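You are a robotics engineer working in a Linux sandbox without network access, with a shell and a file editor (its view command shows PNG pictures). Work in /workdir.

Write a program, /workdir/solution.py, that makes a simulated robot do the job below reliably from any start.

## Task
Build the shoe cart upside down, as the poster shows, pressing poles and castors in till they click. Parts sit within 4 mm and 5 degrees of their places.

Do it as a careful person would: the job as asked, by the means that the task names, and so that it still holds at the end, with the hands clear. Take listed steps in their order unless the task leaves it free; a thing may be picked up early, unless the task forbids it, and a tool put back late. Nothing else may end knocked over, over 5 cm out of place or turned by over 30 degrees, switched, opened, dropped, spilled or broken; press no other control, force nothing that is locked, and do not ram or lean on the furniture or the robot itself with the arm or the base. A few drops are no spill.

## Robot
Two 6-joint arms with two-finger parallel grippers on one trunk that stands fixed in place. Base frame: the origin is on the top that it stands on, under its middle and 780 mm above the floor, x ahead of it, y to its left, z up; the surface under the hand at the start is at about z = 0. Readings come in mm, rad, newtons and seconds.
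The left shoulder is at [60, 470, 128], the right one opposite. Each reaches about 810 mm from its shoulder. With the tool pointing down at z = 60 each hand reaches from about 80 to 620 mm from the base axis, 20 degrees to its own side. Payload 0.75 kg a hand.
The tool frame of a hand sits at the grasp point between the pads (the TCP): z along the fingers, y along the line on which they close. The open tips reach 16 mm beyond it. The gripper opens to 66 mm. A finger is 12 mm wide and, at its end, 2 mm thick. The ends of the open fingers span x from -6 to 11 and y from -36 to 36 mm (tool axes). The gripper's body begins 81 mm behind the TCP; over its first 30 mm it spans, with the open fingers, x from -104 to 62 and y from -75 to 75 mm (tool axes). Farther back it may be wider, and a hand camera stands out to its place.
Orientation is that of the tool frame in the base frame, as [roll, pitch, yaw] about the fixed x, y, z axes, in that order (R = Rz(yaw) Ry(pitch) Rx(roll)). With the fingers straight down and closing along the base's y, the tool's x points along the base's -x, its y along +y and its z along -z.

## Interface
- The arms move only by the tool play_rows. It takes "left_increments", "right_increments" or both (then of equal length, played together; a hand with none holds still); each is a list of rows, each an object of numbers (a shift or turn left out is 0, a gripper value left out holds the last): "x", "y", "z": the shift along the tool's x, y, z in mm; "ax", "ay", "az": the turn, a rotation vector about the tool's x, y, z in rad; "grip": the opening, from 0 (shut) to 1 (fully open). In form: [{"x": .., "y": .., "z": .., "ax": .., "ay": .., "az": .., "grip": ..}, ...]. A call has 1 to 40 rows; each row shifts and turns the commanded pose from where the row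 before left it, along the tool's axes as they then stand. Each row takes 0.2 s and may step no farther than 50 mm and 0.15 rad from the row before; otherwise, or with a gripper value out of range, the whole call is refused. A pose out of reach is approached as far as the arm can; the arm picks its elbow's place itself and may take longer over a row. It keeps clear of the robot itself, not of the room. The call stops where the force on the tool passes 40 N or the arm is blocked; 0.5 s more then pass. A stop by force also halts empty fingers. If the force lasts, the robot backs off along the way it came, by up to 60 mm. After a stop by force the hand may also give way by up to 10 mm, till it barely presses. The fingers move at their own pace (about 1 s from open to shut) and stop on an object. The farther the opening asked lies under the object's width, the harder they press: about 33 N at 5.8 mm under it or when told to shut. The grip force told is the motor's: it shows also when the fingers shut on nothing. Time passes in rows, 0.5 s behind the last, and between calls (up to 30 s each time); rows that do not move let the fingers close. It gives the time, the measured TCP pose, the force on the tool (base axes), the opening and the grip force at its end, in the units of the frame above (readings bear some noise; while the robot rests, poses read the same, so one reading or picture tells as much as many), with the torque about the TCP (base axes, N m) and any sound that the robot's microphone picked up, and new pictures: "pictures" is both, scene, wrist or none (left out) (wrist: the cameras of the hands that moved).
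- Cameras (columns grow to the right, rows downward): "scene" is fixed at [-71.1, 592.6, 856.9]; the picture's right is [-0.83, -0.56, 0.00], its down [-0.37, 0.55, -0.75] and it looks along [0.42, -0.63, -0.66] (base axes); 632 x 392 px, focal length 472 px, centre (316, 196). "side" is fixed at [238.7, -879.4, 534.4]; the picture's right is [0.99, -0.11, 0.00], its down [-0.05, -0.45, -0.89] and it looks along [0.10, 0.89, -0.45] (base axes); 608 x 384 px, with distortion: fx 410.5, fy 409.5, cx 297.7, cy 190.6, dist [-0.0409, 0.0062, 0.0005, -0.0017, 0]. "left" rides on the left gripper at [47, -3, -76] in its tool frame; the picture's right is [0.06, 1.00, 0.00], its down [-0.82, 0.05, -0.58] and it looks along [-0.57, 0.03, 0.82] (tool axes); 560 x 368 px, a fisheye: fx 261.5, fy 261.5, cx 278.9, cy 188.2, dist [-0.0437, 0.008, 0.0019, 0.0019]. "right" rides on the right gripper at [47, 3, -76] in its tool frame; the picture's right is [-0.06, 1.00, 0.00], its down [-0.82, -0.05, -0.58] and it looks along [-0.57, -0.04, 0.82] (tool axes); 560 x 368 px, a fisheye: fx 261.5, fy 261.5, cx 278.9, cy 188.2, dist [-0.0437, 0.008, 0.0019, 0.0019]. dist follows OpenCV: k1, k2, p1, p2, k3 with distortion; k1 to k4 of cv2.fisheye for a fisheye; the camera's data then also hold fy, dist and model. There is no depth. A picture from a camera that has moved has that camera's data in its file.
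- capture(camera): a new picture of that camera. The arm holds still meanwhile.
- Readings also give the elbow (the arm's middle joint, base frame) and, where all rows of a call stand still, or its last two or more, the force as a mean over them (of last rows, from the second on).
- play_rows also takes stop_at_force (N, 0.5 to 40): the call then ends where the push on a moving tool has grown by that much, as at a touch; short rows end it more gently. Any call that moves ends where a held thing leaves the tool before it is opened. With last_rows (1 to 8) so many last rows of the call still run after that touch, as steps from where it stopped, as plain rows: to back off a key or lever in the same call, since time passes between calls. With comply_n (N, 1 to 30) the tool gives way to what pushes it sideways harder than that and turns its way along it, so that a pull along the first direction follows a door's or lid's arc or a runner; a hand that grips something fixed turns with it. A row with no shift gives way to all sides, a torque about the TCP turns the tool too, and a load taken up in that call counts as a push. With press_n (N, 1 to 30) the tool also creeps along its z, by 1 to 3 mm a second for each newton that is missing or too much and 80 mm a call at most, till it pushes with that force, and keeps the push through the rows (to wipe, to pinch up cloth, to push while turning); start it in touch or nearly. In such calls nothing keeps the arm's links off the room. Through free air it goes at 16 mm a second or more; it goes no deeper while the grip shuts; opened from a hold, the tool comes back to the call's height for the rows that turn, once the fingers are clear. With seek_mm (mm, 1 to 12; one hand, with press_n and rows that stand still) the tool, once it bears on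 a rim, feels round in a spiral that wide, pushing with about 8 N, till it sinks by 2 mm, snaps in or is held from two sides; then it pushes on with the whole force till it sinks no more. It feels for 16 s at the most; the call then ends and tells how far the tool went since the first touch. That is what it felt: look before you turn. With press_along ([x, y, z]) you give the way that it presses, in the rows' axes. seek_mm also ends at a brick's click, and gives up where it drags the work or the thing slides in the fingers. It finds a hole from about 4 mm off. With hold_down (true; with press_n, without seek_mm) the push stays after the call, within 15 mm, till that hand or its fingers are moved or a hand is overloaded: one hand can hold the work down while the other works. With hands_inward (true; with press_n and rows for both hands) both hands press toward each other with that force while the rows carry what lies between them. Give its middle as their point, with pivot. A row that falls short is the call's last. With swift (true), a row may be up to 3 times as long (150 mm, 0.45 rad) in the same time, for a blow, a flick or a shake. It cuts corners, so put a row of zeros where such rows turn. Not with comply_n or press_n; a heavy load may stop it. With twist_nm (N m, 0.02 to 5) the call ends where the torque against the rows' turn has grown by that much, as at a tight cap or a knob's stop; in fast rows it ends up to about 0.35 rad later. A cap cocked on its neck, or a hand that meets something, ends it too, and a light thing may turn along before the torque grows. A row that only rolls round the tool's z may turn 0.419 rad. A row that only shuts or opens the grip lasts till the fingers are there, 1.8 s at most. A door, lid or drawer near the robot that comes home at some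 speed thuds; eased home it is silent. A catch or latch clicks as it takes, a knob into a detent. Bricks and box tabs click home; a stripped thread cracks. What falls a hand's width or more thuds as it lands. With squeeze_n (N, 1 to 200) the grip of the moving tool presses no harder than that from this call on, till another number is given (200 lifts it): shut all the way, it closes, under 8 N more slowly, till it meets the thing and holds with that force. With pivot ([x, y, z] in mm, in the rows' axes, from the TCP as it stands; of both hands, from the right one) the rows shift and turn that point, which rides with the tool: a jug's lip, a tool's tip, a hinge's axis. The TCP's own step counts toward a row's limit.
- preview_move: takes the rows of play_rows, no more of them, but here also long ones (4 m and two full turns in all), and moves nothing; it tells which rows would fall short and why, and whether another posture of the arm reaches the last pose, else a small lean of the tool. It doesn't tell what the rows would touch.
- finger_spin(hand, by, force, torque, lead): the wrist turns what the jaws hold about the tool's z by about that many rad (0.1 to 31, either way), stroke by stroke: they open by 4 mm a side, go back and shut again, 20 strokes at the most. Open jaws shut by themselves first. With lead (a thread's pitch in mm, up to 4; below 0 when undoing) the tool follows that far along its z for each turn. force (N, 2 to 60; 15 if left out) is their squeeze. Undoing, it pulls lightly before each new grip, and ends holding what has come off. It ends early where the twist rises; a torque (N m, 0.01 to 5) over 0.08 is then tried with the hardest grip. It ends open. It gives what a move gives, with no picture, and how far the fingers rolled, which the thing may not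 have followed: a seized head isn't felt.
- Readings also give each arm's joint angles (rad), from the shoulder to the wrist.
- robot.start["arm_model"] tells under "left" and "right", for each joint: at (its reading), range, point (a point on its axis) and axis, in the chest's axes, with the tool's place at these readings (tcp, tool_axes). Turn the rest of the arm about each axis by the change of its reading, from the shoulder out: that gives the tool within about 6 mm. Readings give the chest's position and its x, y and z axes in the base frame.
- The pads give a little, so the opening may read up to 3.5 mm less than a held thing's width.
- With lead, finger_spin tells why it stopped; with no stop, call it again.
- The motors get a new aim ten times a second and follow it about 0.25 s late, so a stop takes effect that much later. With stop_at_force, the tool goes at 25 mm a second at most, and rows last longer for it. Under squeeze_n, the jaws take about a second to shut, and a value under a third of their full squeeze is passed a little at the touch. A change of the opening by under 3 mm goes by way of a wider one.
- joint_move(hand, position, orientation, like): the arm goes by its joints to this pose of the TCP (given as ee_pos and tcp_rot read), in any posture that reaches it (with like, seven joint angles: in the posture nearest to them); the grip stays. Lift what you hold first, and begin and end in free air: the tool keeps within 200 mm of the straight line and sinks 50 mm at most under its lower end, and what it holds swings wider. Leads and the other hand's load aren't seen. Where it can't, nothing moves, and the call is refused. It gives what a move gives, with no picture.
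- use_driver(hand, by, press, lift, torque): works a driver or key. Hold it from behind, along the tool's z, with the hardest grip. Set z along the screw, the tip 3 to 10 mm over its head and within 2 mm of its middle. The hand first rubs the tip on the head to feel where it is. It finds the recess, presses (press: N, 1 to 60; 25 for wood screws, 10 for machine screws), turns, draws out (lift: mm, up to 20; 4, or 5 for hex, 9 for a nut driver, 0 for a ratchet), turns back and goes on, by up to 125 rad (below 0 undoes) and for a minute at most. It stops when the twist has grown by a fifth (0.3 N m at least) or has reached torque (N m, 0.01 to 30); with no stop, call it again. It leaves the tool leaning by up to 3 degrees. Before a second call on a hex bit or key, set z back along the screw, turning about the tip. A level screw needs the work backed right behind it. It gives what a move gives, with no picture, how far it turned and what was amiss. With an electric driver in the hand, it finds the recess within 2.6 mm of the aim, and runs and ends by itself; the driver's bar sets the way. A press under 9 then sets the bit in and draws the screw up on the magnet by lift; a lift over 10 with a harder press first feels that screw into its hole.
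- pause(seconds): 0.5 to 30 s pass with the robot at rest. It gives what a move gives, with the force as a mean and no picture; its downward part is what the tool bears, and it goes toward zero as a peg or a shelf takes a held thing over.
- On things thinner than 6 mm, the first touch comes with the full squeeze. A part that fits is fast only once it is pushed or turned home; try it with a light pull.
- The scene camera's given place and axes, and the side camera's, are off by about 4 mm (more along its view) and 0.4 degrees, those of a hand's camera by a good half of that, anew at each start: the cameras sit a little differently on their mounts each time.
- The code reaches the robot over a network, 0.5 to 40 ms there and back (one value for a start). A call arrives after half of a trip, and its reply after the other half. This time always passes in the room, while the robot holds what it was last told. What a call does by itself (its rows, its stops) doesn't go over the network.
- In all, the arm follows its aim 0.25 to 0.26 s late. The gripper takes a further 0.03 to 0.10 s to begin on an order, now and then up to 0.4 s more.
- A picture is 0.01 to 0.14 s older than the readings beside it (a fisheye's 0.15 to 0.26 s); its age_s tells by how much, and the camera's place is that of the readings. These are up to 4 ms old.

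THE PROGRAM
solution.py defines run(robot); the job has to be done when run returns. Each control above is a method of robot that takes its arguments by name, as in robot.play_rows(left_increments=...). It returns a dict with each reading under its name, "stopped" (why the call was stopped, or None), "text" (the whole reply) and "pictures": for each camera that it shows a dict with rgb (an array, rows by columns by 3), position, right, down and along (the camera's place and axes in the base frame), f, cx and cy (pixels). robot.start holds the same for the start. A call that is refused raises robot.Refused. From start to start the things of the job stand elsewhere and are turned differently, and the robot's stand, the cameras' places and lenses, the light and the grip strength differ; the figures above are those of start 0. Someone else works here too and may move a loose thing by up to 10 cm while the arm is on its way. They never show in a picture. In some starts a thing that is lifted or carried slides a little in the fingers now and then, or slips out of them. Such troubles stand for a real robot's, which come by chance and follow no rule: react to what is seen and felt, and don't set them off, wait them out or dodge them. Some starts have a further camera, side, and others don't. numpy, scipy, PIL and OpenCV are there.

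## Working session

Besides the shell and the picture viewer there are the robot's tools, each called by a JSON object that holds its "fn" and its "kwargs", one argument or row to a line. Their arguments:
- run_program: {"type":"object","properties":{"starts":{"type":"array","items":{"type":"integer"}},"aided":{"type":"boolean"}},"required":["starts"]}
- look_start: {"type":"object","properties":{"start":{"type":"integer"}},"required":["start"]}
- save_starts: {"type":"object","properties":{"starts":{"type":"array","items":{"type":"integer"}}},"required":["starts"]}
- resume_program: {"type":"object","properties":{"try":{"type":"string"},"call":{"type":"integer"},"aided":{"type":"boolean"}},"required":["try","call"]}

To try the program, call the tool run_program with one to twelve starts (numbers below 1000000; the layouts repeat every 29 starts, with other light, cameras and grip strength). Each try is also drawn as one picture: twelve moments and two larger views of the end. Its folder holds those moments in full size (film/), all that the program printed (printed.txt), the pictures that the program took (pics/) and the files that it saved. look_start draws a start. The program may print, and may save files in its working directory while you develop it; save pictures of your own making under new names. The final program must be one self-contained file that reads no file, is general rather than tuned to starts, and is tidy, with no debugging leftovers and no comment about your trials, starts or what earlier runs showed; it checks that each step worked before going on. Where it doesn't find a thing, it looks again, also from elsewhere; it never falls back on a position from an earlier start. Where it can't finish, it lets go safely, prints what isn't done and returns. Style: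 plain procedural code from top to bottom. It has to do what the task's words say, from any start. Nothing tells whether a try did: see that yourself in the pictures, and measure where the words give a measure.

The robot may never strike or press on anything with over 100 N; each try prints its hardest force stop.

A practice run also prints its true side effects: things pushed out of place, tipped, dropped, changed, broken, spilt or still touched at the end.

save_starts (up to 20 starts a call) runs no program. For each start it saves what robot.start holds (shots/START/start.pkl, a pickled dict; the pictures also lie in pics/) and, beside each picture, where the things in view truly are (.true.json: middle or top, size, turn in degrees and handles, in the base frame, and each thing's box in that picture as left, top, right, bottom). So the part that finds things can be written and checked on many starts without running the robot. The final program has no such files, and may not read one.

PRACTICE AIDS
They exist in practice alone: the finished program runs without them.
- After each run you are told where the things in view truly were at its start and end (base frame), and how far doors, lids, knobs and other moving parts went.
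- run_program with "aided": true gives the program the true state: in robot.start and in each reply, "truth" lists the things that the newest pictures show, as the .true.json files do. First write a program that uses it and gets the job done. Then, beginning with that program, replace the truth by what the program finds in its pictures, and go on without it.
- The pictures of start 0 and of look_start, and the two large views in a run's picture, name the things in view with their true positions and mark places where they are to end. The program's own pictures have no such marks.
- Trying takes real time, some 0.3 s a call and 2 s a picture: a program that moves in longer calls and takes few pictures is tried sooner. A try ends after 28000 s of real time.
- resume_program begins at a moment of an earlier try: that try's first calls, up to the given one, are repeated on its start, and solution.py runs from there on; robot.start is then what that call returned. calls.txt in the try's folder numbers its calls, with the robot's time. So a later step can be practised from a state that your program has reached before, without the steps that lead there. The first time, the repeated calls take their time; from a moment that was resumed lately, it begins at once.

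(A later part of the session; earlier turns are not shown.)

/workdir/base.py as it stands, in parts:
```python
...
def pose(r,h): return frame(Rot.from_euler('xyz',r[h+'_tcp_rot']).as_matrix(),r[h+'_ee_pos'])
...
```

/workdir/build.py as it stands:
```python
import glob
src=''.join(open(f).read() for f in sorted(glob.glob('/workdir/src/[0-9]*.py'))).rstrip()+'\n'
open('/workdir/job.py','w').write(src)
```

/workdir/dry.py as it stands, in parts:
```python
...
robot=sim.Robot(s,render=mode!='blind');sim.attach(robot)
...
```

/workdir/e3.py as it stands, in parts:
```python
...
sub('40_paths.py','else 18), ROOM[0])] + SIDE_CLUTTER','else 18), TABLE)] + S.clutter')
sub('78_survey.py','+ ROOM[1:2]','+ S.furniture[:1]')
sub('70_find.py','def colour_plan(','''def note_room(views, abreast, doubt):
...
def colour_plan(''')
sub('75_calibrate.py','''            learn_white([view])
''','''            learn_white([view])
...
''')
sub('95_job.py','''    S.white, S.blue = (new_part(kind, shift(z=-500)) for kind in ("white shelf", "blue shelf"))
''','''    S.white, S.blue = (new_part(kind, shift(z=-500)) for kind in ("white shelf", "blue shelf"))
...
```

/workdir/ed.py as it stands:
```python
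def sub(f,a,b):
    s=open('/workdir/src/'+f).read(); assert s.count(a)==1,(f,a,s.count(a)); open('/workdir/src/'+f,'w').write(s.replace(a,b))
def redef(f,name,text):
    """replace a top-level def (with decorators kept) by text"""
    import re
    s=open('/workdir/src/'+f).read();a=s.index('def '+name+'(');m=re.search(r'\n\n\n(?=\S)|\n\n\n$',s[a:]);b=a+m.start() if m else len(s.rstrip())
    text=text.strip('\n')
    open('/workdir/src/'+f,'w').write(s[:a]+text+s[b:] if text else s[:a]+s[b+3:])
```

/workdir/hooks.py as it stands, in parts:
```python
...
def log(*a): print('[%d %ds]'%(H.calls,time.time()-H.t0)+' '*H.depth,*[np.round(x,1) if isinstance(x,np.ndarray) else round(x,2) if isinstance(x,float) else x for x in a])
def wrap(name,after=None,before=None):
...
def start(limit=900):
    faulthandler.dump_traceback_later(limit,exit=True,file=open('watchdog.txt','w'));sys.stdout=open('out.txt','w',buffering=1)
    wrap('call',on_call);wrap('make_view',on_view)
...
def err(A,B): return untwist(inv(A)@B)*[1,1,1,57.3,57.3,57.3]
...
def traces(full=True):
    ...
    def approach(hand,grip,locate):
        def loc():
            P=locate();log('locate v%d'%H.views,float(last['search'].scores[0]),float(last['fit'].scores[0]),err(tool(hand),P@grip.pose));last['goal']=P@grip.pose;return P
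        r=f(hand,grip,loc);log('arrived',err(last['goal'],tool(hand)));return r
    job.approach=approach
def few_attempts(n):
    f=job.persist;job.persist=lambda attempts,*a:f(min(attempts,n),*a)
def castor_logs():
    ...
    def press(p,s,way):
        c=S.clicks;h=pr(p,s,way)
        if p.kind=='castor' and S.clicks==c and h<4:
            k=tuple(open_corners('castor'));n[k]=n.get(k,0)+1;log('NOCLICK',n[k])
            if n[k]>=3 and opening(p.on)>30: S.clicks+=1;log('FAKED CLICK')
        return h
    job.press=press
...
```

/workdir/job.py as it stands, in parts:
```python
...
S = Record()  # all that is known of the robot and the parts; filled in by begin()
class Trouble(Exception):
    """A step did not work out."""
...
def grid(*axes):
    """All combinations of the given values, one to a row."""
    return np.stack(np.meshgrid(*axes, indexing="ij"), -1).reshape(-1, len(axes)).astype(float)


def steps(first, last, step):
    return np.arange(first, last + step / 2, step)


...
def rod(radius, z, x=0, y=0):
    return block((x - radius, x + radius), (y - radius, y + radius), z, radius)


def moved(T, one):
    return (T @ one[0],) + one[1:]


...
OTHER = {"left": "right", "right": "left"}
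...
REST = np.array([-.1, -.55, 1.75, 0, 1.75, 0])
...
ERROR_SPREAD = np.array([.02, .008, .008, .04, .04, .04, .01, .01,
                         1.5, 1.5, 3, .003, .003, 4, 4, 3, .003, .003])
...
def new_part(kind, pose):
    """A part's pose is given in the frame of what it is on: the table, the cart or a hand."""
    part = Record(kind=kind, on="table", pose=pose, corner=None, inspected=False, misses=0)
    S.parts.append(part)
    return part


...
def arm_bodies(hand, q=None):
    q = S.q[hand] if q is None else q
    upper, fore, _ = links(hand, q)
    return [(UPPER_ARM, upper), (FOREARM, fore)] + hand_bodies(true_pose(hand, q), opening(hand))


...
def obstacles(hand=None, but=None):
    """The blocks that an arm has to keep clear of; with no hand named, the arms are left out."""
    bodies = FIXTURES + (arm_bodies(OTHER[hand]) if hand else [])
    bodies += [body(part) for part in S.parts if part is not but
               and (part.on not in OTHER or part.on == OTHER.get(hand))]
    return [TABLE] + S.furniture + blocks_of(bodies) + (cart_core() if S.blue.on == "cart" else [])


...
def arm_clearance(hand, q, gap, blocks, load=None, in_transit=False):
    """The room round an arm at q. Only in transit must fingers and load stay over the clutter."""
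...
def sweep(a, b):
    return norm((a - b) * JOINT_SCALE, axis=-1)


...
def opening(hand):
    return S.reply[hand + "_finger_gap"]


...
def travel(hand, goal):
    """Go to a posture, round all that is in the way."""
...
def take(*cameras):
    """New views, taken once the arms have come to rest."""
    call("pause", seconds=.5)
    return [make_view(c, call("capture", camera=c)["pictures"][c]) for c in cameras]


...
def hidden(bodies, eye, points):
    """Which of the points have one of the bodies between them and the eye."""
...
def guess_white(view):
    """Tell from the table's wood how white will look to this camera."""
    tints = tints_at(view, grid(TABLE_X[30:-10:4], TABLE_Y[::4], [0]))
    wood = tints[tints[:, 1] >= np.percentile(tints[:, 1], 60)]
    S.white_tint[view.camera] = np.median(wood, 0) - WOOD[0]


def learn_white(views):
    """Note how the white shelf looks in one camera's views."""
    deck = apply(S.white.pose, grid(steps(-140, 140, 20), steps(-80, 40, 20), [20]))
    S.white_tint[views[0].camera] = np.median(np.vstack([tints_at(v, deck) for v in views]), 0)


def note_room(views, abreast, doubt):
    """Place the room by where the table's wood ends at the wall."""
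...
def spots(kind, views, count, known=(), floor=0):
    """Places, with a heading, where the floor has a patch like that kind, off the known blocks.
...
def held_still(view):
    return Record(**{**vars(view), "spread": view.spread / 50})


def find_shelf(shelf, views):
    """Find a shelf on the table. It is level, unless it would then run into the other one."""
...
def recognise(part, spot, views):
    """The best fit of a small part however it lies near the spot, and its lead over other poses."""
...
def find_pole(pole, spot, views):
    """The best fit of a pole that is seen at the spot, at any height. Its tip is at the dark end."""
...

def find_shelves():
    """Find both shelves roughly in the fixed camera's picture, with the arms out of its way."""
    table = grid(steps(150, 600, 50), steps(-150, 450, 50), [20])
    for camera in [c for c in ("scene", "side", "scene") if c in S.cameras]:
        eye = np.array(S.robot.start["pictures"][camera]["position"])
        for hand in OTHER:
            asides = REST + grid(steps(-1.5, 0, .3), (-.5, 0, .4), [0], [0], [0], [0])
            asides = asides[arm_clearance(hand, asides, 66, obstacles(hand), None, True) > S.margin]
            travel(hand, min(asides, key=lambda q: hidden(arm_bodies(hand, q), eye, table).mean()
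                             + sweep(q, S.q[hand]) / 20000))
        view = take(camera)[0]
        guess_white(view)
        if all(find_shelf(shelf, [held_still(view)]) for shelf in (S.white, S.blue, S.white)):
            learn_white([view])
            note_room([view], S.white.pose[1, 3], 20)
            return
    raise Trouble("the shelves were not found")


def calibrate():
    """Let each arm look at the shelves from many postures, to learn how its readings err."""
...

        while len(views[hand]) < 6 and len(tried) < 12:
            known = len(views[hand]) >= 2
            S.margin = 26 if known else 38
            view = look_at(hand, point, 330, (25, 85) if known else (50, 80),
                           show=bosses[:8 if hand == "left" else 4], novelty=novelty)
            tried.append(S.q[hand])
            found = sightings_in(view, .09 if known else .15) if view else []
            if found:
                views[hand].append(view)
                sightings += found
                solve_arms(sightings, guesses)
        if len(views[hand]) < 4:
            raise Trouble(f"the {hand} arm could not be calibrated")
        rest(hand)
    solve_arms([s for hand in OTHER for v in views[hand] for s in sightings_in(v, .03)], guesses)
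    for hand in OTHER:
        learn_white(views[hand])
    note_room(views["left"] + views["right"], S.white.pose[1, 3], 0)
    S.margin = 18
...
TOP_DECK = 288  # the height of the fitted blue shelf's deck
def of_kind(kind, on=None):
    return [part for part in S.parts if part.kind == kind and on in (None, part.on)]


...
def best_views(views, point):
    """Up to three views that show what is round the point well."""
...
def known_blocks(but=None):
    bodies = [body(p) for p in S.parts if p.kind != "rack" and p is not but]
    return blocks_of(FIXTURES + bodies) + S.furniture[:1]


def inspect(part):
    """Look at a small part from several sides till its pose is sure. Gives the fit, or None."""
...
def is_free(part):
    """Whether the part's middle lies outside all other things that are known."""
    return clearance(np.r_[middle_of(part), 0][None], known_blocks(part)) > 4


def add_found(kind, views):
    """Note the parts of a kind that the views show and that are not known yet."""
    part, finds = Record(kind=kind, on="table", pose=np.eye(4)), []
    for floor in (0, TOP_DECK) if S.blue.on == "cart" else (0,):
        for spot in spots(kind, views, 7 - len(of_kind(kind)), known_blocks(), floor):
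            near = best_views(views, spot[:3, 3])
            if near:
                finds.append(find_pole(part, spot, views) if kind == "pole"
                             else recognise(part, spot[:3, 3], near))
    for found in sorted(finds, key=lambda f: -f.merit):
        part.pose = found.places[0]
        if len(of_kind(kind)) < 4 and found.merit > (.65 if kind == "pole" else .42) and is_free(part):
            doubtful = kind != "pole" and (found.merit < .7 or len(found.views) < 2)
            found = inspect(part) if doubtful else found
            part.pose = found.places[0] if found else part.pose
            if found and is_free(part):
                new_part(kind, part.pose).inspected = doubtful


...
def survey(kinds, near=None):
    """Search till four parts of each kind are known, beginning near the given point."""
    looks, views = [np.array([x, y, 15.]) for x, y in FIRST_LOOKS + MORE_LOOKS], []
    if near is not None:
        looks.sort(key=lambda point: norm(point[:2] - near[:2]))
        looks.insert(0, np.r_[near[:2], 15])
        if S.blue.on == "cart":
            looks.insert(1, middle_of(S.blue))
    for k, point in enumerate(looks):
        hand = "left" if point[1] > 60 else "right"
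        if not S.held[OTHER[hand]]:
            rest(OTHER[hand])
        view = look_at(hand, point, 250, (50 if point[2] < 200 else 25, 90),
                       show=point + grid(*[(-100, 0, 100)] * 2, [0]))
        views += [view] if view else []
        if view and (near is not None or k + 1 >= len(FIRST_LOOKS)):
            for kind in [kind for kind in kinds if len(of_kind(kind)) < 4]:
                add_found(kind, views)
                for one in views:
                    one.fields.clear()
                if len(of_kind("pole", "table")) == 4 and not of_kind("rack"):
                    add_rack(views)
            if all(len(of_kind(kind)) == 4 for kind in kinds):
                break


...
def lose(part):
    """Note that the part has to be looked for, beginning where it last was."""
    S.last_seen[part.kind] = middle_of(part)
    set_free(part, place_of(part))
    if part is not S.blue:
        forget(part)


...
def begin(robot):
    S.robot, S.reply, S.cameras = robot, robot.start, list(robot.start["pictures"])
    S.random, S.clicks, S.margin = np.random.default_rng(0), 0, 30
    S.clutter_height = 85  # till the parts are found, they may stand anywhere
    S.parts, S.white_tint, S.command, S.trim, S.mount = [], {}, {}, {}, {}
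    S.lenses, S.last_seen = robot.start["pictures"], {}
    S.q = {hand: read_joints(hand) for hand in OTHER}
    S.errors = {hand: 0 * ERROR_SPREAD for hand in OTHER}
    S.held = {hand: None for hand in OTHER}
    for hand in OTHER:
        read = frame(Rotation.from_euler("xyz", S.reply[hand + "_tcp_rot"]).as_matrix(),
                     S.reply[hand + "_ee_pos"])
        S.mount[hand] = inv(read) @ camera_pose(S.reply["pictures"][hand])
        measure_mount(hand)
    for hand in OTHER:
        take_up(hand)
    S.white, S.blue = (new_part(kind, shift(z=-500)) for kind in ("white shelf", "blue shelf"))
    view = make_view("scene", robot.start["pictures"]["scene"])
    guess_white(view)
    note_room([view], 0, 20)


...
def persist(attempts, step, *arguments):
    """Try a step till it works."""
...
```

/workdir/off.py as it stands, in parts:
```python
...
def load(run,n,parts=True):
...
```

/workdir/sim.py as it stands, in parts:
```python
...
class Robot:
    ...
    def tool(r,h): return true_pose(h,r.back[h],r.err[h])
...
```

```bash
cd /workdir; grep -n "survey\|inspect\|not where\|> pick castor" runs/032_start46/out.txt | cut -c1-420; python - <<'EOF'
import pickle
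d=pickle.load(open('/workdir/runs/032_start46/views/004.pkl','rb'));print([(t['name'],t['centre'],t['tilt']) for t in d['truth'] if 'castor'==t['name']])
d=pickle.load(open('/workdir/runs/032_start36/views/004.pkl','rb'));print([(t['name'],t['centre'],t['tilt']) for t in d['truth'] if 'castor'==t['name']])
EOF
grep -n "survey\|inspect\|not where\|> pick castor" runs/032_start36/out.txt | cut -c1-420
```

```text
5:[44 144s] > survey ('pole', 'castor', 'sleeve')
6:[63 210s] < survey v22 ['white shelf@[331.  58.  17.]', 'blue shelf@[337. 324.  17.]', 'pole@[ 337. -341.   28.]', 'pole@[ 336. -221.   27.]', 'pole@[ 338. -261.   27.]', 'pole@[ 338. -302.   26.]', 'rack@[ 341. -281.   29.]', 'castor@[ 292. -117.   50.]', 'castor@[423. -97.  45.]', 'castor@[570. -53.  27.]', 'castor@[576. -67.  44.]', 'sleeve@[ 431. -184.   24.]', 'sleeve@[ 532. -147.   10.]', 'sleeve@[499. -93.  
9:[63 210s] > inspect castor [ 304.1 -117.3   55.6]
10:[69 248s] < inspect v24 [ 290.9 -120.2   14.4] 0.8 0.13
11:[69 248s] > inspect castor [ 424.6 -109.9   48.2]
12:[75 273s] < inspect v26 [419.5 -87.3   9. ] 0.83 0.17
13:[75 273s] > inspect castor [571.  -40.8  22.1]
14:[81 291s] < inspect v28 [572.3 -83.5   1.5] 0.78 0.12
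15:[81 291s] > inspect castor [575.9 -56.2  35.6]
16:[87 315s] < inspect v30 [575.3 -86.7   2.4] 0.97 0.3
227:[499 1528s]  > pick castor@[ 293. -122.   54.] tilt 3 right w43 [13.  0. 51.] z[-0.3 -0.  -1. ] cost 0.6 wider 0.0
259:[556 1708s]  > pick castor@[571. -54.  28.] tilt 47 right w35 [ 0.  0. 45.] z[1.  0.  0.2] cost 0.0 wider 0.0
302:[636 1925s]  > pick castor@[574. -57.  29.] tilt 48 right w35 [ 0.  0. 45.] z[1.  0.  0.2] cost 0.0 wider 0.0
303:[641 1940s]  ! pick the castor is not where it was
304:[641 1940s] ! fit_next the castor is not where it was
305:trying again: the castor is not where it was
307:[642 1943s]  > survey ['castor'] [574.2 -56.8  28.9]
308:[646 1954s]   > inspect castor [ 526.8 -119.2   66.6]
309:[652 1965s]   < inspect v149 None
310:[652 1965s]   > inspect castor [644.1 -61.   63.8]
311:[658 1977s]   < inspect v151 None
312:[658 1977s]   > inspect castor [501.2 -14.   20.6]
313:[664 1993s]   < inspect v153 None
314:[667 2004s]   > inspect castor [470.2 171.4 305. ]
315:[673 2022s]   < inspect v156 None
316:[673 2022s]   > inspect castor [ 526.8 -119.2   66.6]
317:[679 2034s]   < inspect v158 None
318:[679 2034s]   > inspect castor [464.1 142.5 312.8]
319:[686 2049s]   < inspect v160 None
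320:[686 2049s]   > inspect castor [447.   24.8 344.9]
321:[692 2065s]   < inspect v162 None
322:[692 2065s]   > inspect castor [456.7  63.1 343.2]
323:[698 2076s]   < inspect v164 None
324:[702 2091s]   > inspect castor [470.2 171.4 305. ]
325:[709 2112s]   < inspect v167 None
326:[709 2112s]   > inspect castor [464.1 142.5 312.8]
327:[715 2125s]   < inspect v169 None
328:[715 2125s]   > inspect castor [447.   24.8 344.9]
329:[721 2136s]   < inspect v171 None
330:[721 2136s]   > inspect castor [456.7  63.1 343.2]
331:[727 2146s]   < inspect v173 None
332:[731 2160s]  < survey v174 ['white shelf@[332.  56.  17.]', 'blue shelf@[332.  56. 285.]', 'pole@[497. 158. 162.]', 'pole@[498. -45. 162.]', 'pole@[165. 157. 162.]', 'pole@[166. -46. 162.]', 'rack@[ 341. -281.   29.]', 'castor@[497. 158. 361.]', 'castor@[421. -99.  47.]', 'castor@[498. -45. 361.]', 'sleeve@[498. -45. 319.]', 'sleeve@[165. 156. 319.]', 'sleeve@[497. 158. 319.]', 'sleeve@[166. -46. 319.]', 'castor@
333:[731 2160s]  > inspect castor [391.2 -68.4  13.6]
334:[737 2173s]  < inspect v176 None
335:[737 2173s]  > survey ['castor'] [386.3 -80.1  17.5]
336:[741 2180s]   > inspect castor [530.1 401.   48.8]
337:[747 2193s]   < inspect v179 None
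338:[747 2193s]   > inspect castor [581.4 532.4  13.6]
339:[747 2193s]   < inspect v179 None
340:[747 2193s]   > inspect castor [549.  455.7  34.6]
341:[753 2206s]   < inspect v181 None
342:[757 2217s]   > inspect castor [461.1 -99.1  23.4]
343:[763 2233s]   < inspect v184 None
344:[763 2233s]   > inspect castor [342.5  27.2 358.3]
345:[769 2246s]   < inspect v186 None
346:[769 2246s]   > inspect castor [366.4 113.4 338.1]
347:[775 2261s]   < inspect v188 None
348:[775 2261s]   > inspect castor [361.9  89.1 338.1]
349:[781 2274s]   < inspect v190 None
350:[781 2274s]   > inspect castor [386.2 159.5 317.8]
351:[787 2287s]   < inspect v192 None
352:[791 2299s]   > inspect castor [342.5  27.2 358.3]
353:[797 2319s]   < inspect v195 None
354:[797 2319s]   > inspect castor [366.4 113.4 338.1]
355:[803 2338s]   < inspect v197 None
356:[803 2338s]   > inspect castor [361.9  89.1 338.1]
357:[809 2347s]   < inspect v199 None
358:[809 2347s]   > inspect castor [386.2 159.5 317.8]
359:[815 2361s]   < inspect v201 None
360:[819 2374s]   > inspect castor [342.5  27.2 358.3]
361:[825 2388s]   < inspect v204 None
362:[825 2388s]   > inspect castor [366.4 113.4 338.1]
363:[831 2400s]   < inspect v206 None
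364:[831 2400s]   > inspect castor [361.9  89.1 338.1]
365:[837 2410s]   < inspect v208 None
366:[837 2410s]   > inspect castor [386.2 159.5 317.8]
367:[843 2427s]   < inspect v210 None
368:[847 2441s]   > inspect castor [ 133.7 -157.    13. ]
369:[853 2459s]   < inspect v213 [ 129.7 -112.3   18.9] 0.88 0.34
370:[853 2459s]  < survey v213 ['white shelf@[332.  56.  17.]', 'blue shelf@[332.  56. 285.]', 'pole@[497. 158. 162.]', 'pole@[498. -45. 162.]', 'pole@[165. 157. 162.]', 'pole@[166. -46. 162.]', 'rack@[ 341. -281.   29.]', 'castor@[497. 158. 361.]', 'castor@[421. -99.  47.]', 'castor@[498. -45. 361.]', 'sleeve@[498. -45. 319.]', 'sleeve@[165. 156. 319.]', 'sleeve@[497. 158. 319.]', 'sleeve@[166. -46. 319.]', 'castor@
371:[853 2459s]  > pick castor@[ 130. -152.   19.] tilt 89 right w43 [15.  3. 49.] z[-0.6 -0.5 -0.6] cost 0.6 wider 0.0
405:[910 2613s]  > pick castor@[421. -99.  47.] tilt 16 right w35 [ 4.  0. 49.] z[-0.3  0.  -0.9] cost 0.0 wider 0.0
[('castor', [146.0, -134.0, 23.0], 90), ('castor', [304.0, -123.0, 35.0], 5), ('castor', [425.0, -109.0, 28.0], 18), ('castor', [576.0, -64.0, 8.0], 51)]
[('castor', [276.0, -116.0, 22.0], 88), ('castor', [194.0, -184.0, 23.0], 92), ('castor', [490.0, -221.0, 16.0], 52), ('castor', [628.0, -269.0, 8.0], 52)]
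5:[44 134s] > survey ('pole', 'castor', 'sleeve')
6:[63 200s] < survey v22 ['white shelf@[378.  10.  17.]', 'blue shelf@[379. 265.  17.]', 'pole@[ 375. -308.   31.]', 'pole@[ 374. -348.   30.]', 'pole@[ 377. -268.   30.]', 'pole@[ 372. -388.   29.]', 'rack@[ 381. -329.   28.]', 'castor@[ 622. -278.   31.]', 'castor@[ 175. -203.   23.]', 'castor@[ 483. -217.   36.]', 'castor@[ 289. -109.   24.]', 'sleeve@[ 233. -225.   31.]', 'sleeve@[ 376. -223.   25.]', 'sleeve@[ 5
9:[63 201s] > inspect castor [ 621.3 -289.9   25.6]
10:[69 238s] < inspect v24 [ 620.2 -246.7    0.2] 0.92 0.19
11:[69 238s] > inspect castor [ 184.6 -212.1   25.1]
12:[75 258s] < inspect v26 [ 183.8 -164.7   22.3] 0.85 0.35
13:[75 258s] > inspect castor [ 483.3 -204.4   30.5]
14:[81 283s] < inspect v28 [ 480.9 -248.7    9.2] 0.82 0.26
15:[81 283s] > inspect castor [ 294.2 -121.2   27.6]
16:[87 306s] < inspect v30 [ 251.4 -109.7   16.9] 0.72 0.09
171:[411 1597s]  > survey ['sleeve'] [ 121.6 -299.6   18.9]
172:[416 1614s]   > inspect sleeve [ 139.9 -295.7   20.5]
173:[422 1629s]   < inspect v99 [ 139.6 -294.9    3.8] 0.82 1.0
174:[422 1629s]  < survey v99 ['white shelf@[377.   6.  17.]', 'blue shelf@[377.   6. 285.]', 'pole@[549.  98. 162.]', 'pole@[ 537. -104.  161.]', 'pole@[217. 116. 162.]', 'pole@[206. -86. 162.]', 'rack@[ 381. -329.   28.]', 'castor@[ 619. -278.   26.]', 'castor@[ 175. -204.   21.]', 'castor@[ 482. -217.   34.]', 'castor@[ 291. -114.   17.]', 'sleeve@[ 233. -225.   31.]', 'sleeve@[ 595. -176.   18.]', 'sleeve@[ 322. 
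200:[468 1772s]  > survey ['sleeve'] [ 133.8 -290.4   19.5]
201:[473 1784s]   > inspect sleeve [ 134.7 -284.1   20.3]
202:[479 1795s]   < inspect v112 [ 134.8 -283.     6. ] 0.89 1.0
203:[479 1795s]  < survey v112 ['white shelf@[377.   6.  17.]', 'blue shelf@[377.   6. 285.]', 'pole@[549.  98. 162.]', 'pole@[ 537. -104.  161.]', 'pole@[217. 116. 162.]', 'pole@[206. -86. 162.]', 'rack@[ 381. -329.   28.]', 'castor@[ 619. -278.   26.]', 'castor@[ 175. -204.   21.]', 'castor@[ 482. -217.   34.]', 'castor@[ 291. -114.   17.]', 'sleeve@[ 233. -225.   31.]', 'sleeve@[ 595. -176.   18.]', 'sleeve@[ 322.
290:[652 2196s]  > pick castor@[ 291. -114.   17.] tilt 90 right w43 [14. -4. 48.] z[-0.5  0.8 -0.5] cost 2.5 wider 9.0
291:[657 2212s]  ! pick the castor is not where it was
292:[657 2212s] ! fit_next the castor is not where it was
293:trying again: the castor is not where it was
295:[658 2216s]  > survey ['castor'] [ 291.2 -114.3   16.8]
296:[664 2232s]   > inspect castor [429.2 109.8 321.8]
297:[670 2242s]   < inspect v155 None
298:[670 2242s]   > inspect castor [420.8  77.5 333.3]
299:[676 2253s]   < inspect v157 None
300:[676 2253s]   > inspect castor [406.7  21.4 351.6]
301:[682 2262s]   < inspect v159 None
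302:[682 2262s]   > inspect castor [558.  -98.6 310.8]
303:[688 2274s]   < inspect v161 None
304:[692 2289s]   > inspect castor [429.2 109.8 321.8]
305:[698 2307s]   < inspect v164 None
306:[698 2307s]   > inspect castor [420.8  77.5 333.3]
307:[704 2318s]   < inspect v166 None
308:[704 2318s]   > inspect castor [406.7  21.4 351.6]
309:[710 2329s]   < inspect v168 None
310:[710 2329s]   > inspect castor [558.  -98.6 310.8]
311:[716 2346s]   < inspect v170 None
312:[720 2365s]   > inspect castor [ 548.4 -133.2   24.3]
313:[732 2400s]   < inspect v175 [ 512.5 -149.1   24.9] 0.72 0.09
314:[732 2400s]  < survey v175 ['white shelf@[383.   9.  17.]', 'blue shelf@[384.   8. 285.]', 'pole@[554. 103. 162.]', 'pole@[ 545. -100.  161.]', 'pole@[222. 117. 162.]', 'pole@[213. -86. 162.]', 'rack@[ 381. -329.   28.]', 'castor@[ 619. -278.   26.]', 'castor@[ 175. -204.   21.]', 'castor@[ 482. -217.   34.]', 'sleeve@[ 546. -100.  318.]', 'sleeve@[222. 116. 319.]', 'sleeve@[214. -86. 319.]', 'sleeve@[554. 103. 3
315:[732 2401s]  > pick castor@[ 175. -204.   21.] tilt 91 right w43 [15.  3. 49.] z[-0.6 -0.5 -0.6] cost 0.6 wider 0.0
365:[832 2733s]  > pick castor@[ 482. -217.   34.] tilt 51 right w35 [ 0.  0. 47.] z[ 1.   0.  -0.2] cost 0.0 wider 0.0
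420:[918 2993s]  > pick castor@[ 544. -125.   18.] tilt 100 right w7 [-3. -6. -5.] z[0.3 0.6 0.8] cost 1.78 wider 0.0
455:[979 3186s]  > pick castor@[ 619. -278.   26.] tilt 50 right w35 [ 1.  0. 48.] z[ 0.6  0.  -0.8] cost 0.0 wider 0.0
```

```bash
cd /workdir; python - <<'EOF'
import pickle,glob
last=None
for f in sorted(glob.glob('/workdir/runs/032_start36/views/*.pkl')):
    d=pickle.load(open(f,'rb'));t=sorted([(tuple(int(x) for x in t['centre']),t['tilt']) for t in d['truth'] or [] if 'castor'==t['name'] and t['centre'][2]<100 and -170<t['centre'][1]<-20])
    if t and t!=last: print(f[-7:],d['call'],d['camera'],t);last=t
EOF
sed -n '280,292p' runs/032_start36/out.txt | cut -c1-250
```

```text
003.pkl 2 scene [((276, -116, 22), 88)]
033.pkl 100 right [((279, -116, 22), 88)]
036.pkl 112 right [((281, -116, 22), 88)]
040.pkl 137 right [((314, -120, 23), 88)]
041.pkl 140 right [((320, -120, 23), 88)]
042.pkl 143 right [((326, -120, 23), 88)]
043.pkl 149 right [((338, -121, 23), 88)]
044.pkl 153 left [((343, -121, 24), 88)]
046.pkl 161 right [((347, -122, 24), 88)]
047.pkl 162 left [((347, -122, 24), 89)]
048.pkl 168 right [((348, -122, 24), 88)]
050.pkl 175 right [((355, -122, 24), 89)]
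056.pkl 210 right [((360, -122, 23), 88)]
058.pkl 218 right [((363, -122, 23), 88)]
065.pkl 254 right [((405, -124, 24), 89)]
066.pkl 257 right [((409, -125, 24), 89)]
067.pkl 261 right [((417, -125, 24), 89)]
068.pkl 267 right [((430, -126, 24), 89)]
069.pkl 272 left [((451, -127, 24), 89)]
070.pkl 274 right [((454, -127, 24), 89)]
071.pkl 277 right [((458, -127, 24), 89)]
073.pkl 296 left [((496, -129, 25), 90)]
074.pkl 299 left [((507, -130, 24), 90)]
075.pkl 311 left [((542, -144, 27), 101)]
082.pkl 341 right [((545, -141, 28), 103)]
083.pkl 344 right [((546, -141, 28), 103)]
084.pkl 348 right [((545, -140, 27), 100)]
086.pkl 364 right [((545, -141, 27), 98)]
102.pkl 435 right [((544, -139, 26), 98)]
132.pkl 569 left [((544, -141, 26), 97)]
141.pkl 615 left [((545, -141, 26), 98)]
150.pkl 652 left [((545, -141, 27), 98)]
192.pkl 814 right [((544, -141, 27), 98)]
193.pkl 816 left [((544, -142, 27), 98)]
196.pkl 838 right [((544, -140, 27), 99)]
211.pkl 924 right [((544, -141, 27), 98)]
214.pkl 935 right [((546, -142, 74), 99)]
[639 2169s]   < poise off [ 0.4 -0.6  8.7] tilt [0. 0.]
[642 2175s]   < sight v149 off [ 0.4 -0.8  9. ] tilt [-0.1  0. ] local [ 1.  -0.1 -1.2] doubt 0.92 sc [0.53, 0.53] | true [220.0, -83.0, 342.0] y179 t1 mine [214.6 -86.9 341. ]
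[643 2177s]   < poise off [-0.8 -0.3  8.3] tilt [0.1 0.2]
[648 2185s]   < press height 0.59 [-0.1 -0.4] F [-0.3 -1.7 -4.6] 10.7/3 7.8/3 2.9/4 0.6/3 0.5/-5
[650 2188s]   rss 292
[652 2190s]   < is_seen v150 True 0.73 | true [220.0, -83.0, 319.0] y179 t0 mine [213.6 -86.  319.1]
[652 2190s]  < insert white [383.2   8.7  -0.1] -2.38 | true [389.0, 13.0, 17.0] y-2 t0 mine [383.2   8.7  16.9]
[652 2190s] CHECKPOINT state_652.pkl
[652 2190s] < fit_next None
[652 2190s] > fit_next castor [0, 1, 2, 3]
[652 2196s]  > pick castor@[ 291. -114.   17.] tilt 90 right w43 [14. -4. 48.] z[-0.5  0.8 -0.5] cost 2.5 wider 9.0
[657 2212s]  ! pick the castor is not where it was
[657 2212s] ! fit_next the castor is not where it was
```

```bash
cd /workdir; cat > e8.py <<'EOF'
from ed import *
redef('75_calibrate.py','find_shelves','''def find_shelves():
    """Find both shelves roughly in a fixed camera's picture, with the arms out of its way.
    The fixed cameras take turns at this."""
    camera, table = S.fixed_cameras[0], grid(steps(150, 600, 50), steps(-150, 450, 50), [20])
    S.fixed_cameras = S.fixed_cameras[1:] + [camera]
    eye = np.array(S.lenses[camera]["position"])
    for hand in OTHER:
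        asides = REST + grid(steps(-1.5, 0, .3), (-.5, 0, .4), [0], [0], [0], [0])
        asides += S.random.normal(size=asides.shape) * .05
        asides = asides[arm_clearance(hand, asides, 66, obstacles(hand), None, True) > S.margin]
        travel(hand, min(asides, default=REST, key=lambda q: hidden(arm_bodies(hand, q), eye, table).mean()
                         + sweep(q, S.q[hand]) / 20000))
    view = take(camera)[0]
    guess_white(view)
    if not all(find_shelf(shelf, [held_still(view)]) for shelf in (S.white, S.blue, S.white)):
        raise Trouble("the shelves were not found")
    learn_white([view])
    note_room([view], S.white.pose[1, 3], 20)
''')
sub('95_job.py','''    S.robot, S.reply, S.cameras = robot, robot.start, list(robot.start["pictures"])
''','''    S.robot, S.reply = robot, robot.start
    S.fixed_cameras = [camera for camera in ("scene", "side") if camera in robot.start["pictures"]]
''')
redef('95_job.py','prepare','''def get_bearings():
    S.errors = {hand: 0 * ERROR_SPREAD for hand in OTHER}
    find_shelves()
    calibrate()


def prepare():
    persist(5, get_bearings)
    persist(3, survey, ("pole", "castor", "sleeve"))
    S.clutter_height = 45
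''')
sub('95_job.py','''            if found:
                part.pose, part.inspected = found.places[0], True
            else:
                lose(part)''','''            if found:
                part.pose, part.inspected = found.places[0], True
            if not (found and is_free(part)):
                lose(part)''')
redef('78_survey.py','add_found','''def add_found(kind, views, ruled_out):
    """Note the parts of a kind that the views show and that are not known yet. Places that turn
    out to be empty are ruled out."""
    part, finds = Record(kind=kind, on="table", pose=np.eye(4)), []
    for floor in (0, TOP_DECK) if S.blue.on == "cart" else (0,):
        for spot in spots(kind, views, 7 - len(of_kind(kind)), known_blocks() + ruled_out, floor):
            near = best_views(views, spot[:3, 3])
            if near:
                found = find_pole(part, spot, views) if kind == "pole" else recognise(part, spot[:3, 3], near)
                finds.append((spot, found))
    for spot, found in sorted(finds, key=lambda find: -find[1].merit):
        part.pose = found.places[0]
        if len(of_kind(kind)) < 4 and found.merit > (.65 if kind == "pole" else .42) and is_free(part):
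            doubtful = kind != "pole" and (found.merit < .7 or len(found.views) < 2)
            found = inspect(part) if doubtful else found
            part.pose = found.places[0] if found else part.pose
            if found and is_free(part):
                new_part(kind, part.pose).inspected = doubtful
            else:
                ruled_out.append(moved(spot, rod(15, (-40, 40))))
''')
sub('78_survey.py','''    if near is not None:
        looks.sort''','''    ruled_out = {kind: [] for kind in kinds}
    if near is not None:
        looks.sort''')
sub('78_survey.py','add_found(kind, views)\n','add_found(kind, views, ruled_out[kind])\n')
EOF
python e8.py; grep -n "S.cameras\|let_go\|prepare" *.py src/*.py | grep -v "^job.py\|^e[0-9]\|^t[0-9]" | cut -c1-160; cat dry.py; cat dryall.sh
```

```text
core.py:53:    call('pause',seconds=.5);pic=call('capture',camera=h)['pictures'][h];v=prepare(pic)
dev.py:32:    d=pickle.load(open(f,'rb'));v=prepare(d['c']);vars(v).update(d);v.ok[cover(v,fingers(v.gap),inv(v.mount),4)]=0;return v
hooks.py:114:    wrap('let_go',lambda r,*a:log('rss',resource.getrusage(0).ru_maxrss//1000))
sim.py:127:    def prepare():
sim.py:135:    job.prepare=prepare
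vis.py:52:def prepare(pic):
vis.py:142:    v=prepare(r['pictures'][h]);v.mount=inv(pose(r,h))@v.T
vis.py:146:    v=prepare(r['pictures'][h]);m=inv(pose(r,h))@v.T
src/95_job.py:126:def prepare():
src/95_job.py:135:        prepare()
"""dry.py mode starts...: mode blind | known | full"""
import sys,sim
from hooks import *
import hooks
mode=sys.argv[1];s=int(sys.argv[2])
robot=sim.Robot(s,render=mode!='blind');sim.attach(robot)
faulthandler.dump_traceback_later(1500,exit=True)
os.makedirs('dry/%s%d'%(mode,s),exist_ok=True);os.chdir('dry/%s%d'%(mode,s));sys.stdout=open('out.txt','w',buffering=1)
if mode!='full': sim.known(robot)
if mode=='blind': sim.blind(robot)
else: wrap('make_view',on_view)
wrap('call',on_call);traces(mode!='blind')
if len(sys.argv)>3: job.fit_blue_shelf=lambda:1/0
guarded(lambda:job.run(robot))
print('TOTAL sim %d s, %d calls, %d pictures, cpu %d'%(robot.t,robot.calls,robot.pics,time.process_time()))
import resource;print('RSS',resource.getrusage(0).ru_maxrss//1000)
mode=$1; shift
printf '%s\n' "$@" | xargs -P2 -I{} timeout 560 python dry.py $mode {}
for s in "$@"; do echo "== $s: $(grep -c hand_over dry/$mode$s/out.txt) hand-overs; $(tail -1 dry/$mode$s/out.txt); miss $(grep ENTER dry/$mode$s/out.txt | sed 's/.*miss \[\([0-9. ]*\)\].*/\1/' | tr '\n' ' ')"; grep -E 'trying|giving|CLOSE|Error|elsewhere|LET GO' dry/$mode$s/out.txt | cut -c1-150| sed 's/CLOSE arm \([a-z]*\).*/CLOSE \1/' | uniq -c; done
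```

```bash
cd /workdir; python - <<'EOF'
import re
s=open('hooks.py').read()
s=s.replace("wrap('let_go'","wrap('leave'")
s=s.replace("            if n[k]>=3 and opening(p.on)>30: S.clicks+=1;log('FAKED CLICK')\n","")
s=s.replace("r=f(hand,grip,loc);log('arrived',err(last['goal'],tool(hand)));return r\n    job.approach=approach","r=f(hand,grip,loc);log('arrived',err(last['goal'],tool(hand)));return r\n    job.approach=approach\n    wrap('close_in',lambda r,h,goal,*a:log('closed in',err(goal,tool(h))))")
open('hooks.py','w').write(s)
EOF
grep -n "FAKED\|closed in" hooks.py | cut -c1-100; grep -n "heard\|snap" sim.py | cut -c1-200; time bash dryall.sh blind 21 5
```

```text
95:    wrap('close_in',lambda r,h,goal,*a:log('closed in',err(goal,tool(h))))
48:                if p.kind in CLICKING and d.max()<4 and z<1 and not getattr(p,'fast',0): p.fast=1;r.text='heard: snap'
== 21: 6 hand-overs; RSS 202; miss 1.1 1. 0.7 1.1 3.2 2.  3.3 2.1 0.9 6.7 0.2 1.4 1.1 0.2 1.5 0.2 8.1 1. 
      1    LET GO sleeve [115. 205.   2.]
== 5: 8 hand-overs; RSS 214; miss 0. 1.5 0.9 1. 2.2 1.4 1.9 0.9 1.1 0.8 1.7 1.2 0.8 13.4 13. 14. 12.6 12.2 13. 13.9 13.6 14.4 13. 12.8 13.9 0.5 1.1 0.2 
      2 trying again: the castor does not go home
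      1    LET GO castor [ 116. -226.   13.]
real	0m56.072s
user	1m41.007s
sys	0m1.250s
```

```bash
cd /workdir; grep -n -m1 -B32 "does not go home" dry/blind5/out.txt | cut -c1-230; sed -n 30,75p sim.py | cut -c1-220;  sed -n 120,175p sim.py | cut -c1-220
```

```text
144-[435 34s]  > pick castor@[ 581. -103.   28.] tilt 51 right w35 [ 4.  0. 68.] z[ 0.3  0.  -0.9] cost 3.5 wider 18.0
145-   GRASP castor off [ 1.8 -0.5  0.9]
146-[449 35s]  < pick gap 34
147-[449 35s]  > hand_over castor right 6.02
148-   GRASP castor off [-2.2 -0.5  1.4]
149-[466 35s]  > hand_over castor left 2.58
150-   GRASP castor off [-1.5  0.4 -1.7]
151-[485 36s]  > insert castor right 1 w35 [ 0. -0. 45.] z[ 1.  -0.   0.2]
152-[495 36s]   < poise off [-0.5  0.2  8.7] tilt [ 0.  -0.1]
153-[499 36s]   < poise off [-0.  -0.2  8.4] tilt [ 0. -0.]
154-   ENTER castor miss [13.4] z [12.9]
155-[505 36s]   < press height -7.75 [-0.3  0.4] F [0 0 0] 12.1/0 8.6/0 -0.4/0 -4.1/0 -7.8/0 -7.8/0
156-[510 36s]   < poise off [-0.3  0.1  8.6] tilt [ 0. -0.]
157-[514 36s]   < poise off [-0.4  0.1  8.5] tilt [-0. -0.]
158-   ENTER castor miss [13.] z [12.9]
159-[520 36s]   < press height -7.72 [-0.5  0.4] F [0 0 0] 12.0/0 8.3/0 -0.4/0 -4.5/0 -7.7/0 -7.7/0
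160-[525 36s]   < poise off [ 0.1 -0.2  8. ] tilt [ 0. -0.]
161-[529 36s]   < poise off [ 0.1 -0.2  8. ] tilt [ 0. -0.]
162-   ENTER castor miss [14.] z [12.9]
163-[535 36s]   < press height -7.21 [-0.4  0.4] F [0 0 0] 12.4/0 8.9/0 0.1/0 -3.8/0 -7.2/0 -7.2/0
164-[540 36s]   < poise off [-0.1 -0.1  8.3] tilt [ 0. -0.]
165-[544 36s]   < poise off [-0.1 -0.1  8.3] tilt [ 0. -0.]
166-   ENTER castor miss [12.6] z [12.9]
167-[550 36s]   < press height -8.11 [-0.4  0.4] F [0 0 0] 12.1/0 7.9/0 -0.9/0 -4.5/0 -8.1/0 -8.1/0
168-[555 36s]   < poise off [-0.1 -0.   8.1] tilt [ 0. -0.]
169-[559 36s]   < poise off [-0.1 -0.   7.9] tilt [0. 0.]
170-   ENTER castor miss [12.2] z [12.9]
171-[565 36s]   < press height -7.29 [-0.1 -0. ] F [0 0 0] 12.4/0 8.7/0 0.3/0 -3.5/0 -7.3/0 -7.3/0
172-[570 36s]   < poise off [-0.3  0.2  8. ] tilt [ 0. -0.]
173-[574 36s]   < poise off [-0.1 -0.3  8.3] tilt [0. 0.]
174-   ENTER castor miss [13.] z [12.9]
175-[580 37s]   < press height -7.82 [-0.2  0.4] F [0 0 0] 12.2/0 8.6/0 -0.4/0 -4.0/0 -7.8/0 -7.8/0
176:[583 37s]  ! insert the castor does not go home
        r.start={**st,**r.reply(),'pictures':{c:r.picture(c) for c in st['pictures']}}
    def tool(r,h): return true_pose(h,r.back[h],r.err[h])
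    def place(r,p): return r.tool(p.hand)@p.pose if p.hand else p.pose
    def reply(r):
        r.calls+=1;d={'stopped':None,'text':r.text,'pictures':{},'time_s':r.t};r.text=''
        for h in OTHER: d.update({h+'_joint angles':np.insert(r.q[h],2,0).round(3).tolist(),h+'_finger_gap':r.gap[h],h+'_wrist_force':[0,0,0]})
        return d
    def ik(r,h,T):
        keep=S.errors;S.errors={h:np.zeros(18)};q=posture(h,T)[0];S.errors=keep;return q+joint_errors(q,np.zeros(18))
    def move(r,h,T):
        r.cmd[h]=T;c=r.ik(h,T);r.q[h]=np.clip(r.q[h],c-lead(h,r.q[h],1)+BACKLASH*.5,c-lead(h,r.q[h],-1)-BACKLASH*.5);r.back[h]=np.clip(r.back[h],r.q[h]-BACKLASH,r.q[h]+BACKLASH)
        for p in r.P:
            if p.hand==h and p.kind in SEAT:
                ends=np.c_[SOCKETS,np.zeros(4)] if p.kind=='blue shelf' else np.zeros((1,3))
                e=apply(inv(r.white.pose)@r.place(p),ends if p.kind!='sleeve' else [(0,0,0),(0,0,34)]);e=e if p.kind!='sleeve' else e[e[:,2].argmin()][None]
                off=e[:,None,:2]-SOCKETS;d=norm(off,axis=2).min(1);z=e[:,2].min()-SEAT[p.kind]
                if d.max()<15 and z<ENTRY[p.kind]<=getattr(p,'z',99): print('   ENTER',p.kind,'miss',d.round(1),'z',(e[:,2]-SEAT[p.kind]).round(1))
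                p.z=z
                if p.kind in CLICKING and d.max()<4 and z<1 and not getattr(p,'fast',0): p.fast=1;r.text='heard: snap'
    def check(r,h):
        loads=[p for p in r.P if p.hand==h];u,f,_=links(h,r.back[h]);T=r.tool(h)
        balls=np.vstack([balls_at(FOREARM,f),balls_at(PALM,T)]);bl=blocks_of([(SHAPES[p.kind],r.place(p)) for p in r.P if p.hand!=h])+[TABLE]+getattr(S,"furniture",[])
        c=float(clearance(balls,bl))
        if c<2 and c<r.worst: print('   CLOSE arm',h,round(c,1))
        r.worst=c
    def play_rows(r,left_increments=None,right_increments=None,**k):
        h,rows=('left',left_increments) if left_increments else ('right',right_increments);r.t+=.5
        assert 0<len(rows)<=40
        for row in rows:
            x=np.array([row.get(a,0) for a in('x','y','z','ax','ay','az')]);r.t+=.2
            if norm(x[:3])>50 or norm(x[3:])>.15: raise r.Refused('row too long %s'%x)
            if 'grip' in row: r.grip(h,row['grip']*66);r.t+=.6
            else: r.move(h,r.cmd[h]@twist(x));r.check(h)
        return r.reply()
    def grip(r,h,gap):
        T=r.tool(h);r.gap[h]=gap
        for p in r.P:
            if p.hand==h and gap>0:
                p.pose,p.hand=r.place(p),None
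                if p.kind in SEAT:
                    L=inv(r.white.pose)@p.pose
                    if p.kind=='sleeve' and L[2,2]<0: L=L@END_OVER_END
                    xy=np.zeros(2) if p.kind=='blue shelf' else SOCKETS[norm(SOCKETS-L[:2,3],axis=1).argmin()]
                    if norm(L[:2,3]-xy)<8 and abs(L[2,3]-SEAT[p.kind])<20: p.pose=r.white.pose@shift(*xy,SEAT[p.kind])@rz(np.pi if p.kind=='blue shelf' else heading(L));print('   SEATED',p.kind)
                    elif p.kind=='blue shelf': print('   shelf let go',p.pose[:3,3].round(),round(tilt_of(p.pose)/DEG));p.pose=tipped(laid_flat(p.pose),LEANING if tilt_of(p.pose)>.8 else 0)
                    else: print('   LET GO',p.kind,p.pose[:3,3].round())
        return lens
def attach(robot):
    g=job.grasp
    def grasp(hand,part,grip): robot.want=(part.kind,grip.width,grip);return g(hand,part,grip)
    job.grasp=grasp
def known(robot):
    """skip the finding: the program is told the truth"""
    def prepare():
        S.errors=dict(robot.err);S.mount=dict(robot.mount);S.parts=[];S.white_tint={h:np.array([np.log(190),0,0]) for h in list(OTHER)+['scene','side']};S.margin=18;S.clutter_height=45
        for p in robot.P:
            n=new_part(p.kind,p.pose.copy());n.inspected=True
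            if p.kind=='white shelf': S.white=n
            if p.kind=='blue shelf': S.blue=n
        corner=shift(740,S.white.pose[1,3]);S.furniture,S.clutter=([moved(corner,b) for b in bl] for bl in (FURNITURE,SIDE_CLUTTER))
        for h in OTHER: rest(h)
    job.prepare=prepare
def blind(robot):
    """no pictures at all: every fit finds what is expected"""
    def same(views,things,*a,**k):
        things=things if isinstance(things,list) else [things]+list(a[0] if a else [])
        return Record(cameras=np.array([v.pose for v in views]),poses=np.array([t.pose for t in things]),places=[t.pose@t.bodies[0][1] for t in things],scores=np.ones(len(things)),tally=np.full((len(views),len(things),2)
    job.note_room=lambda *a:vars(S).update(furniture=[],clutter=[]);job.guess_white=lambda v:None;job.search=job.fit=same;job.measure_mount=lambda h:None;job.is_seen=lambda *a:True
    job.make_view=lambda c,p,**k:Record(camera=c,pose=tool(c)@S.mount[c] if c in OTHER else np.eye(4),spread=np.ones(6),lens=None)
    job.sight=lambda part,corner,*v:seat_of(part.kind,corner);job.inspect=lambda p:Record(places=[p.pose],merit=1,lead=1)
    def survey(kinds,near=None):
        for p in robot.P:
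            if p.kind in kinds and not p.hand and p.pose[2,3]<200 and not getattr(p,'fast',0) and not any(q.kind==p.kind and norm(middle_of(q)-(p.pose@shift(z=MIDDLE[p.kind]))[:3,3])<12 for q in S.parts): new_part(p.kind
    job.survey=survey
```

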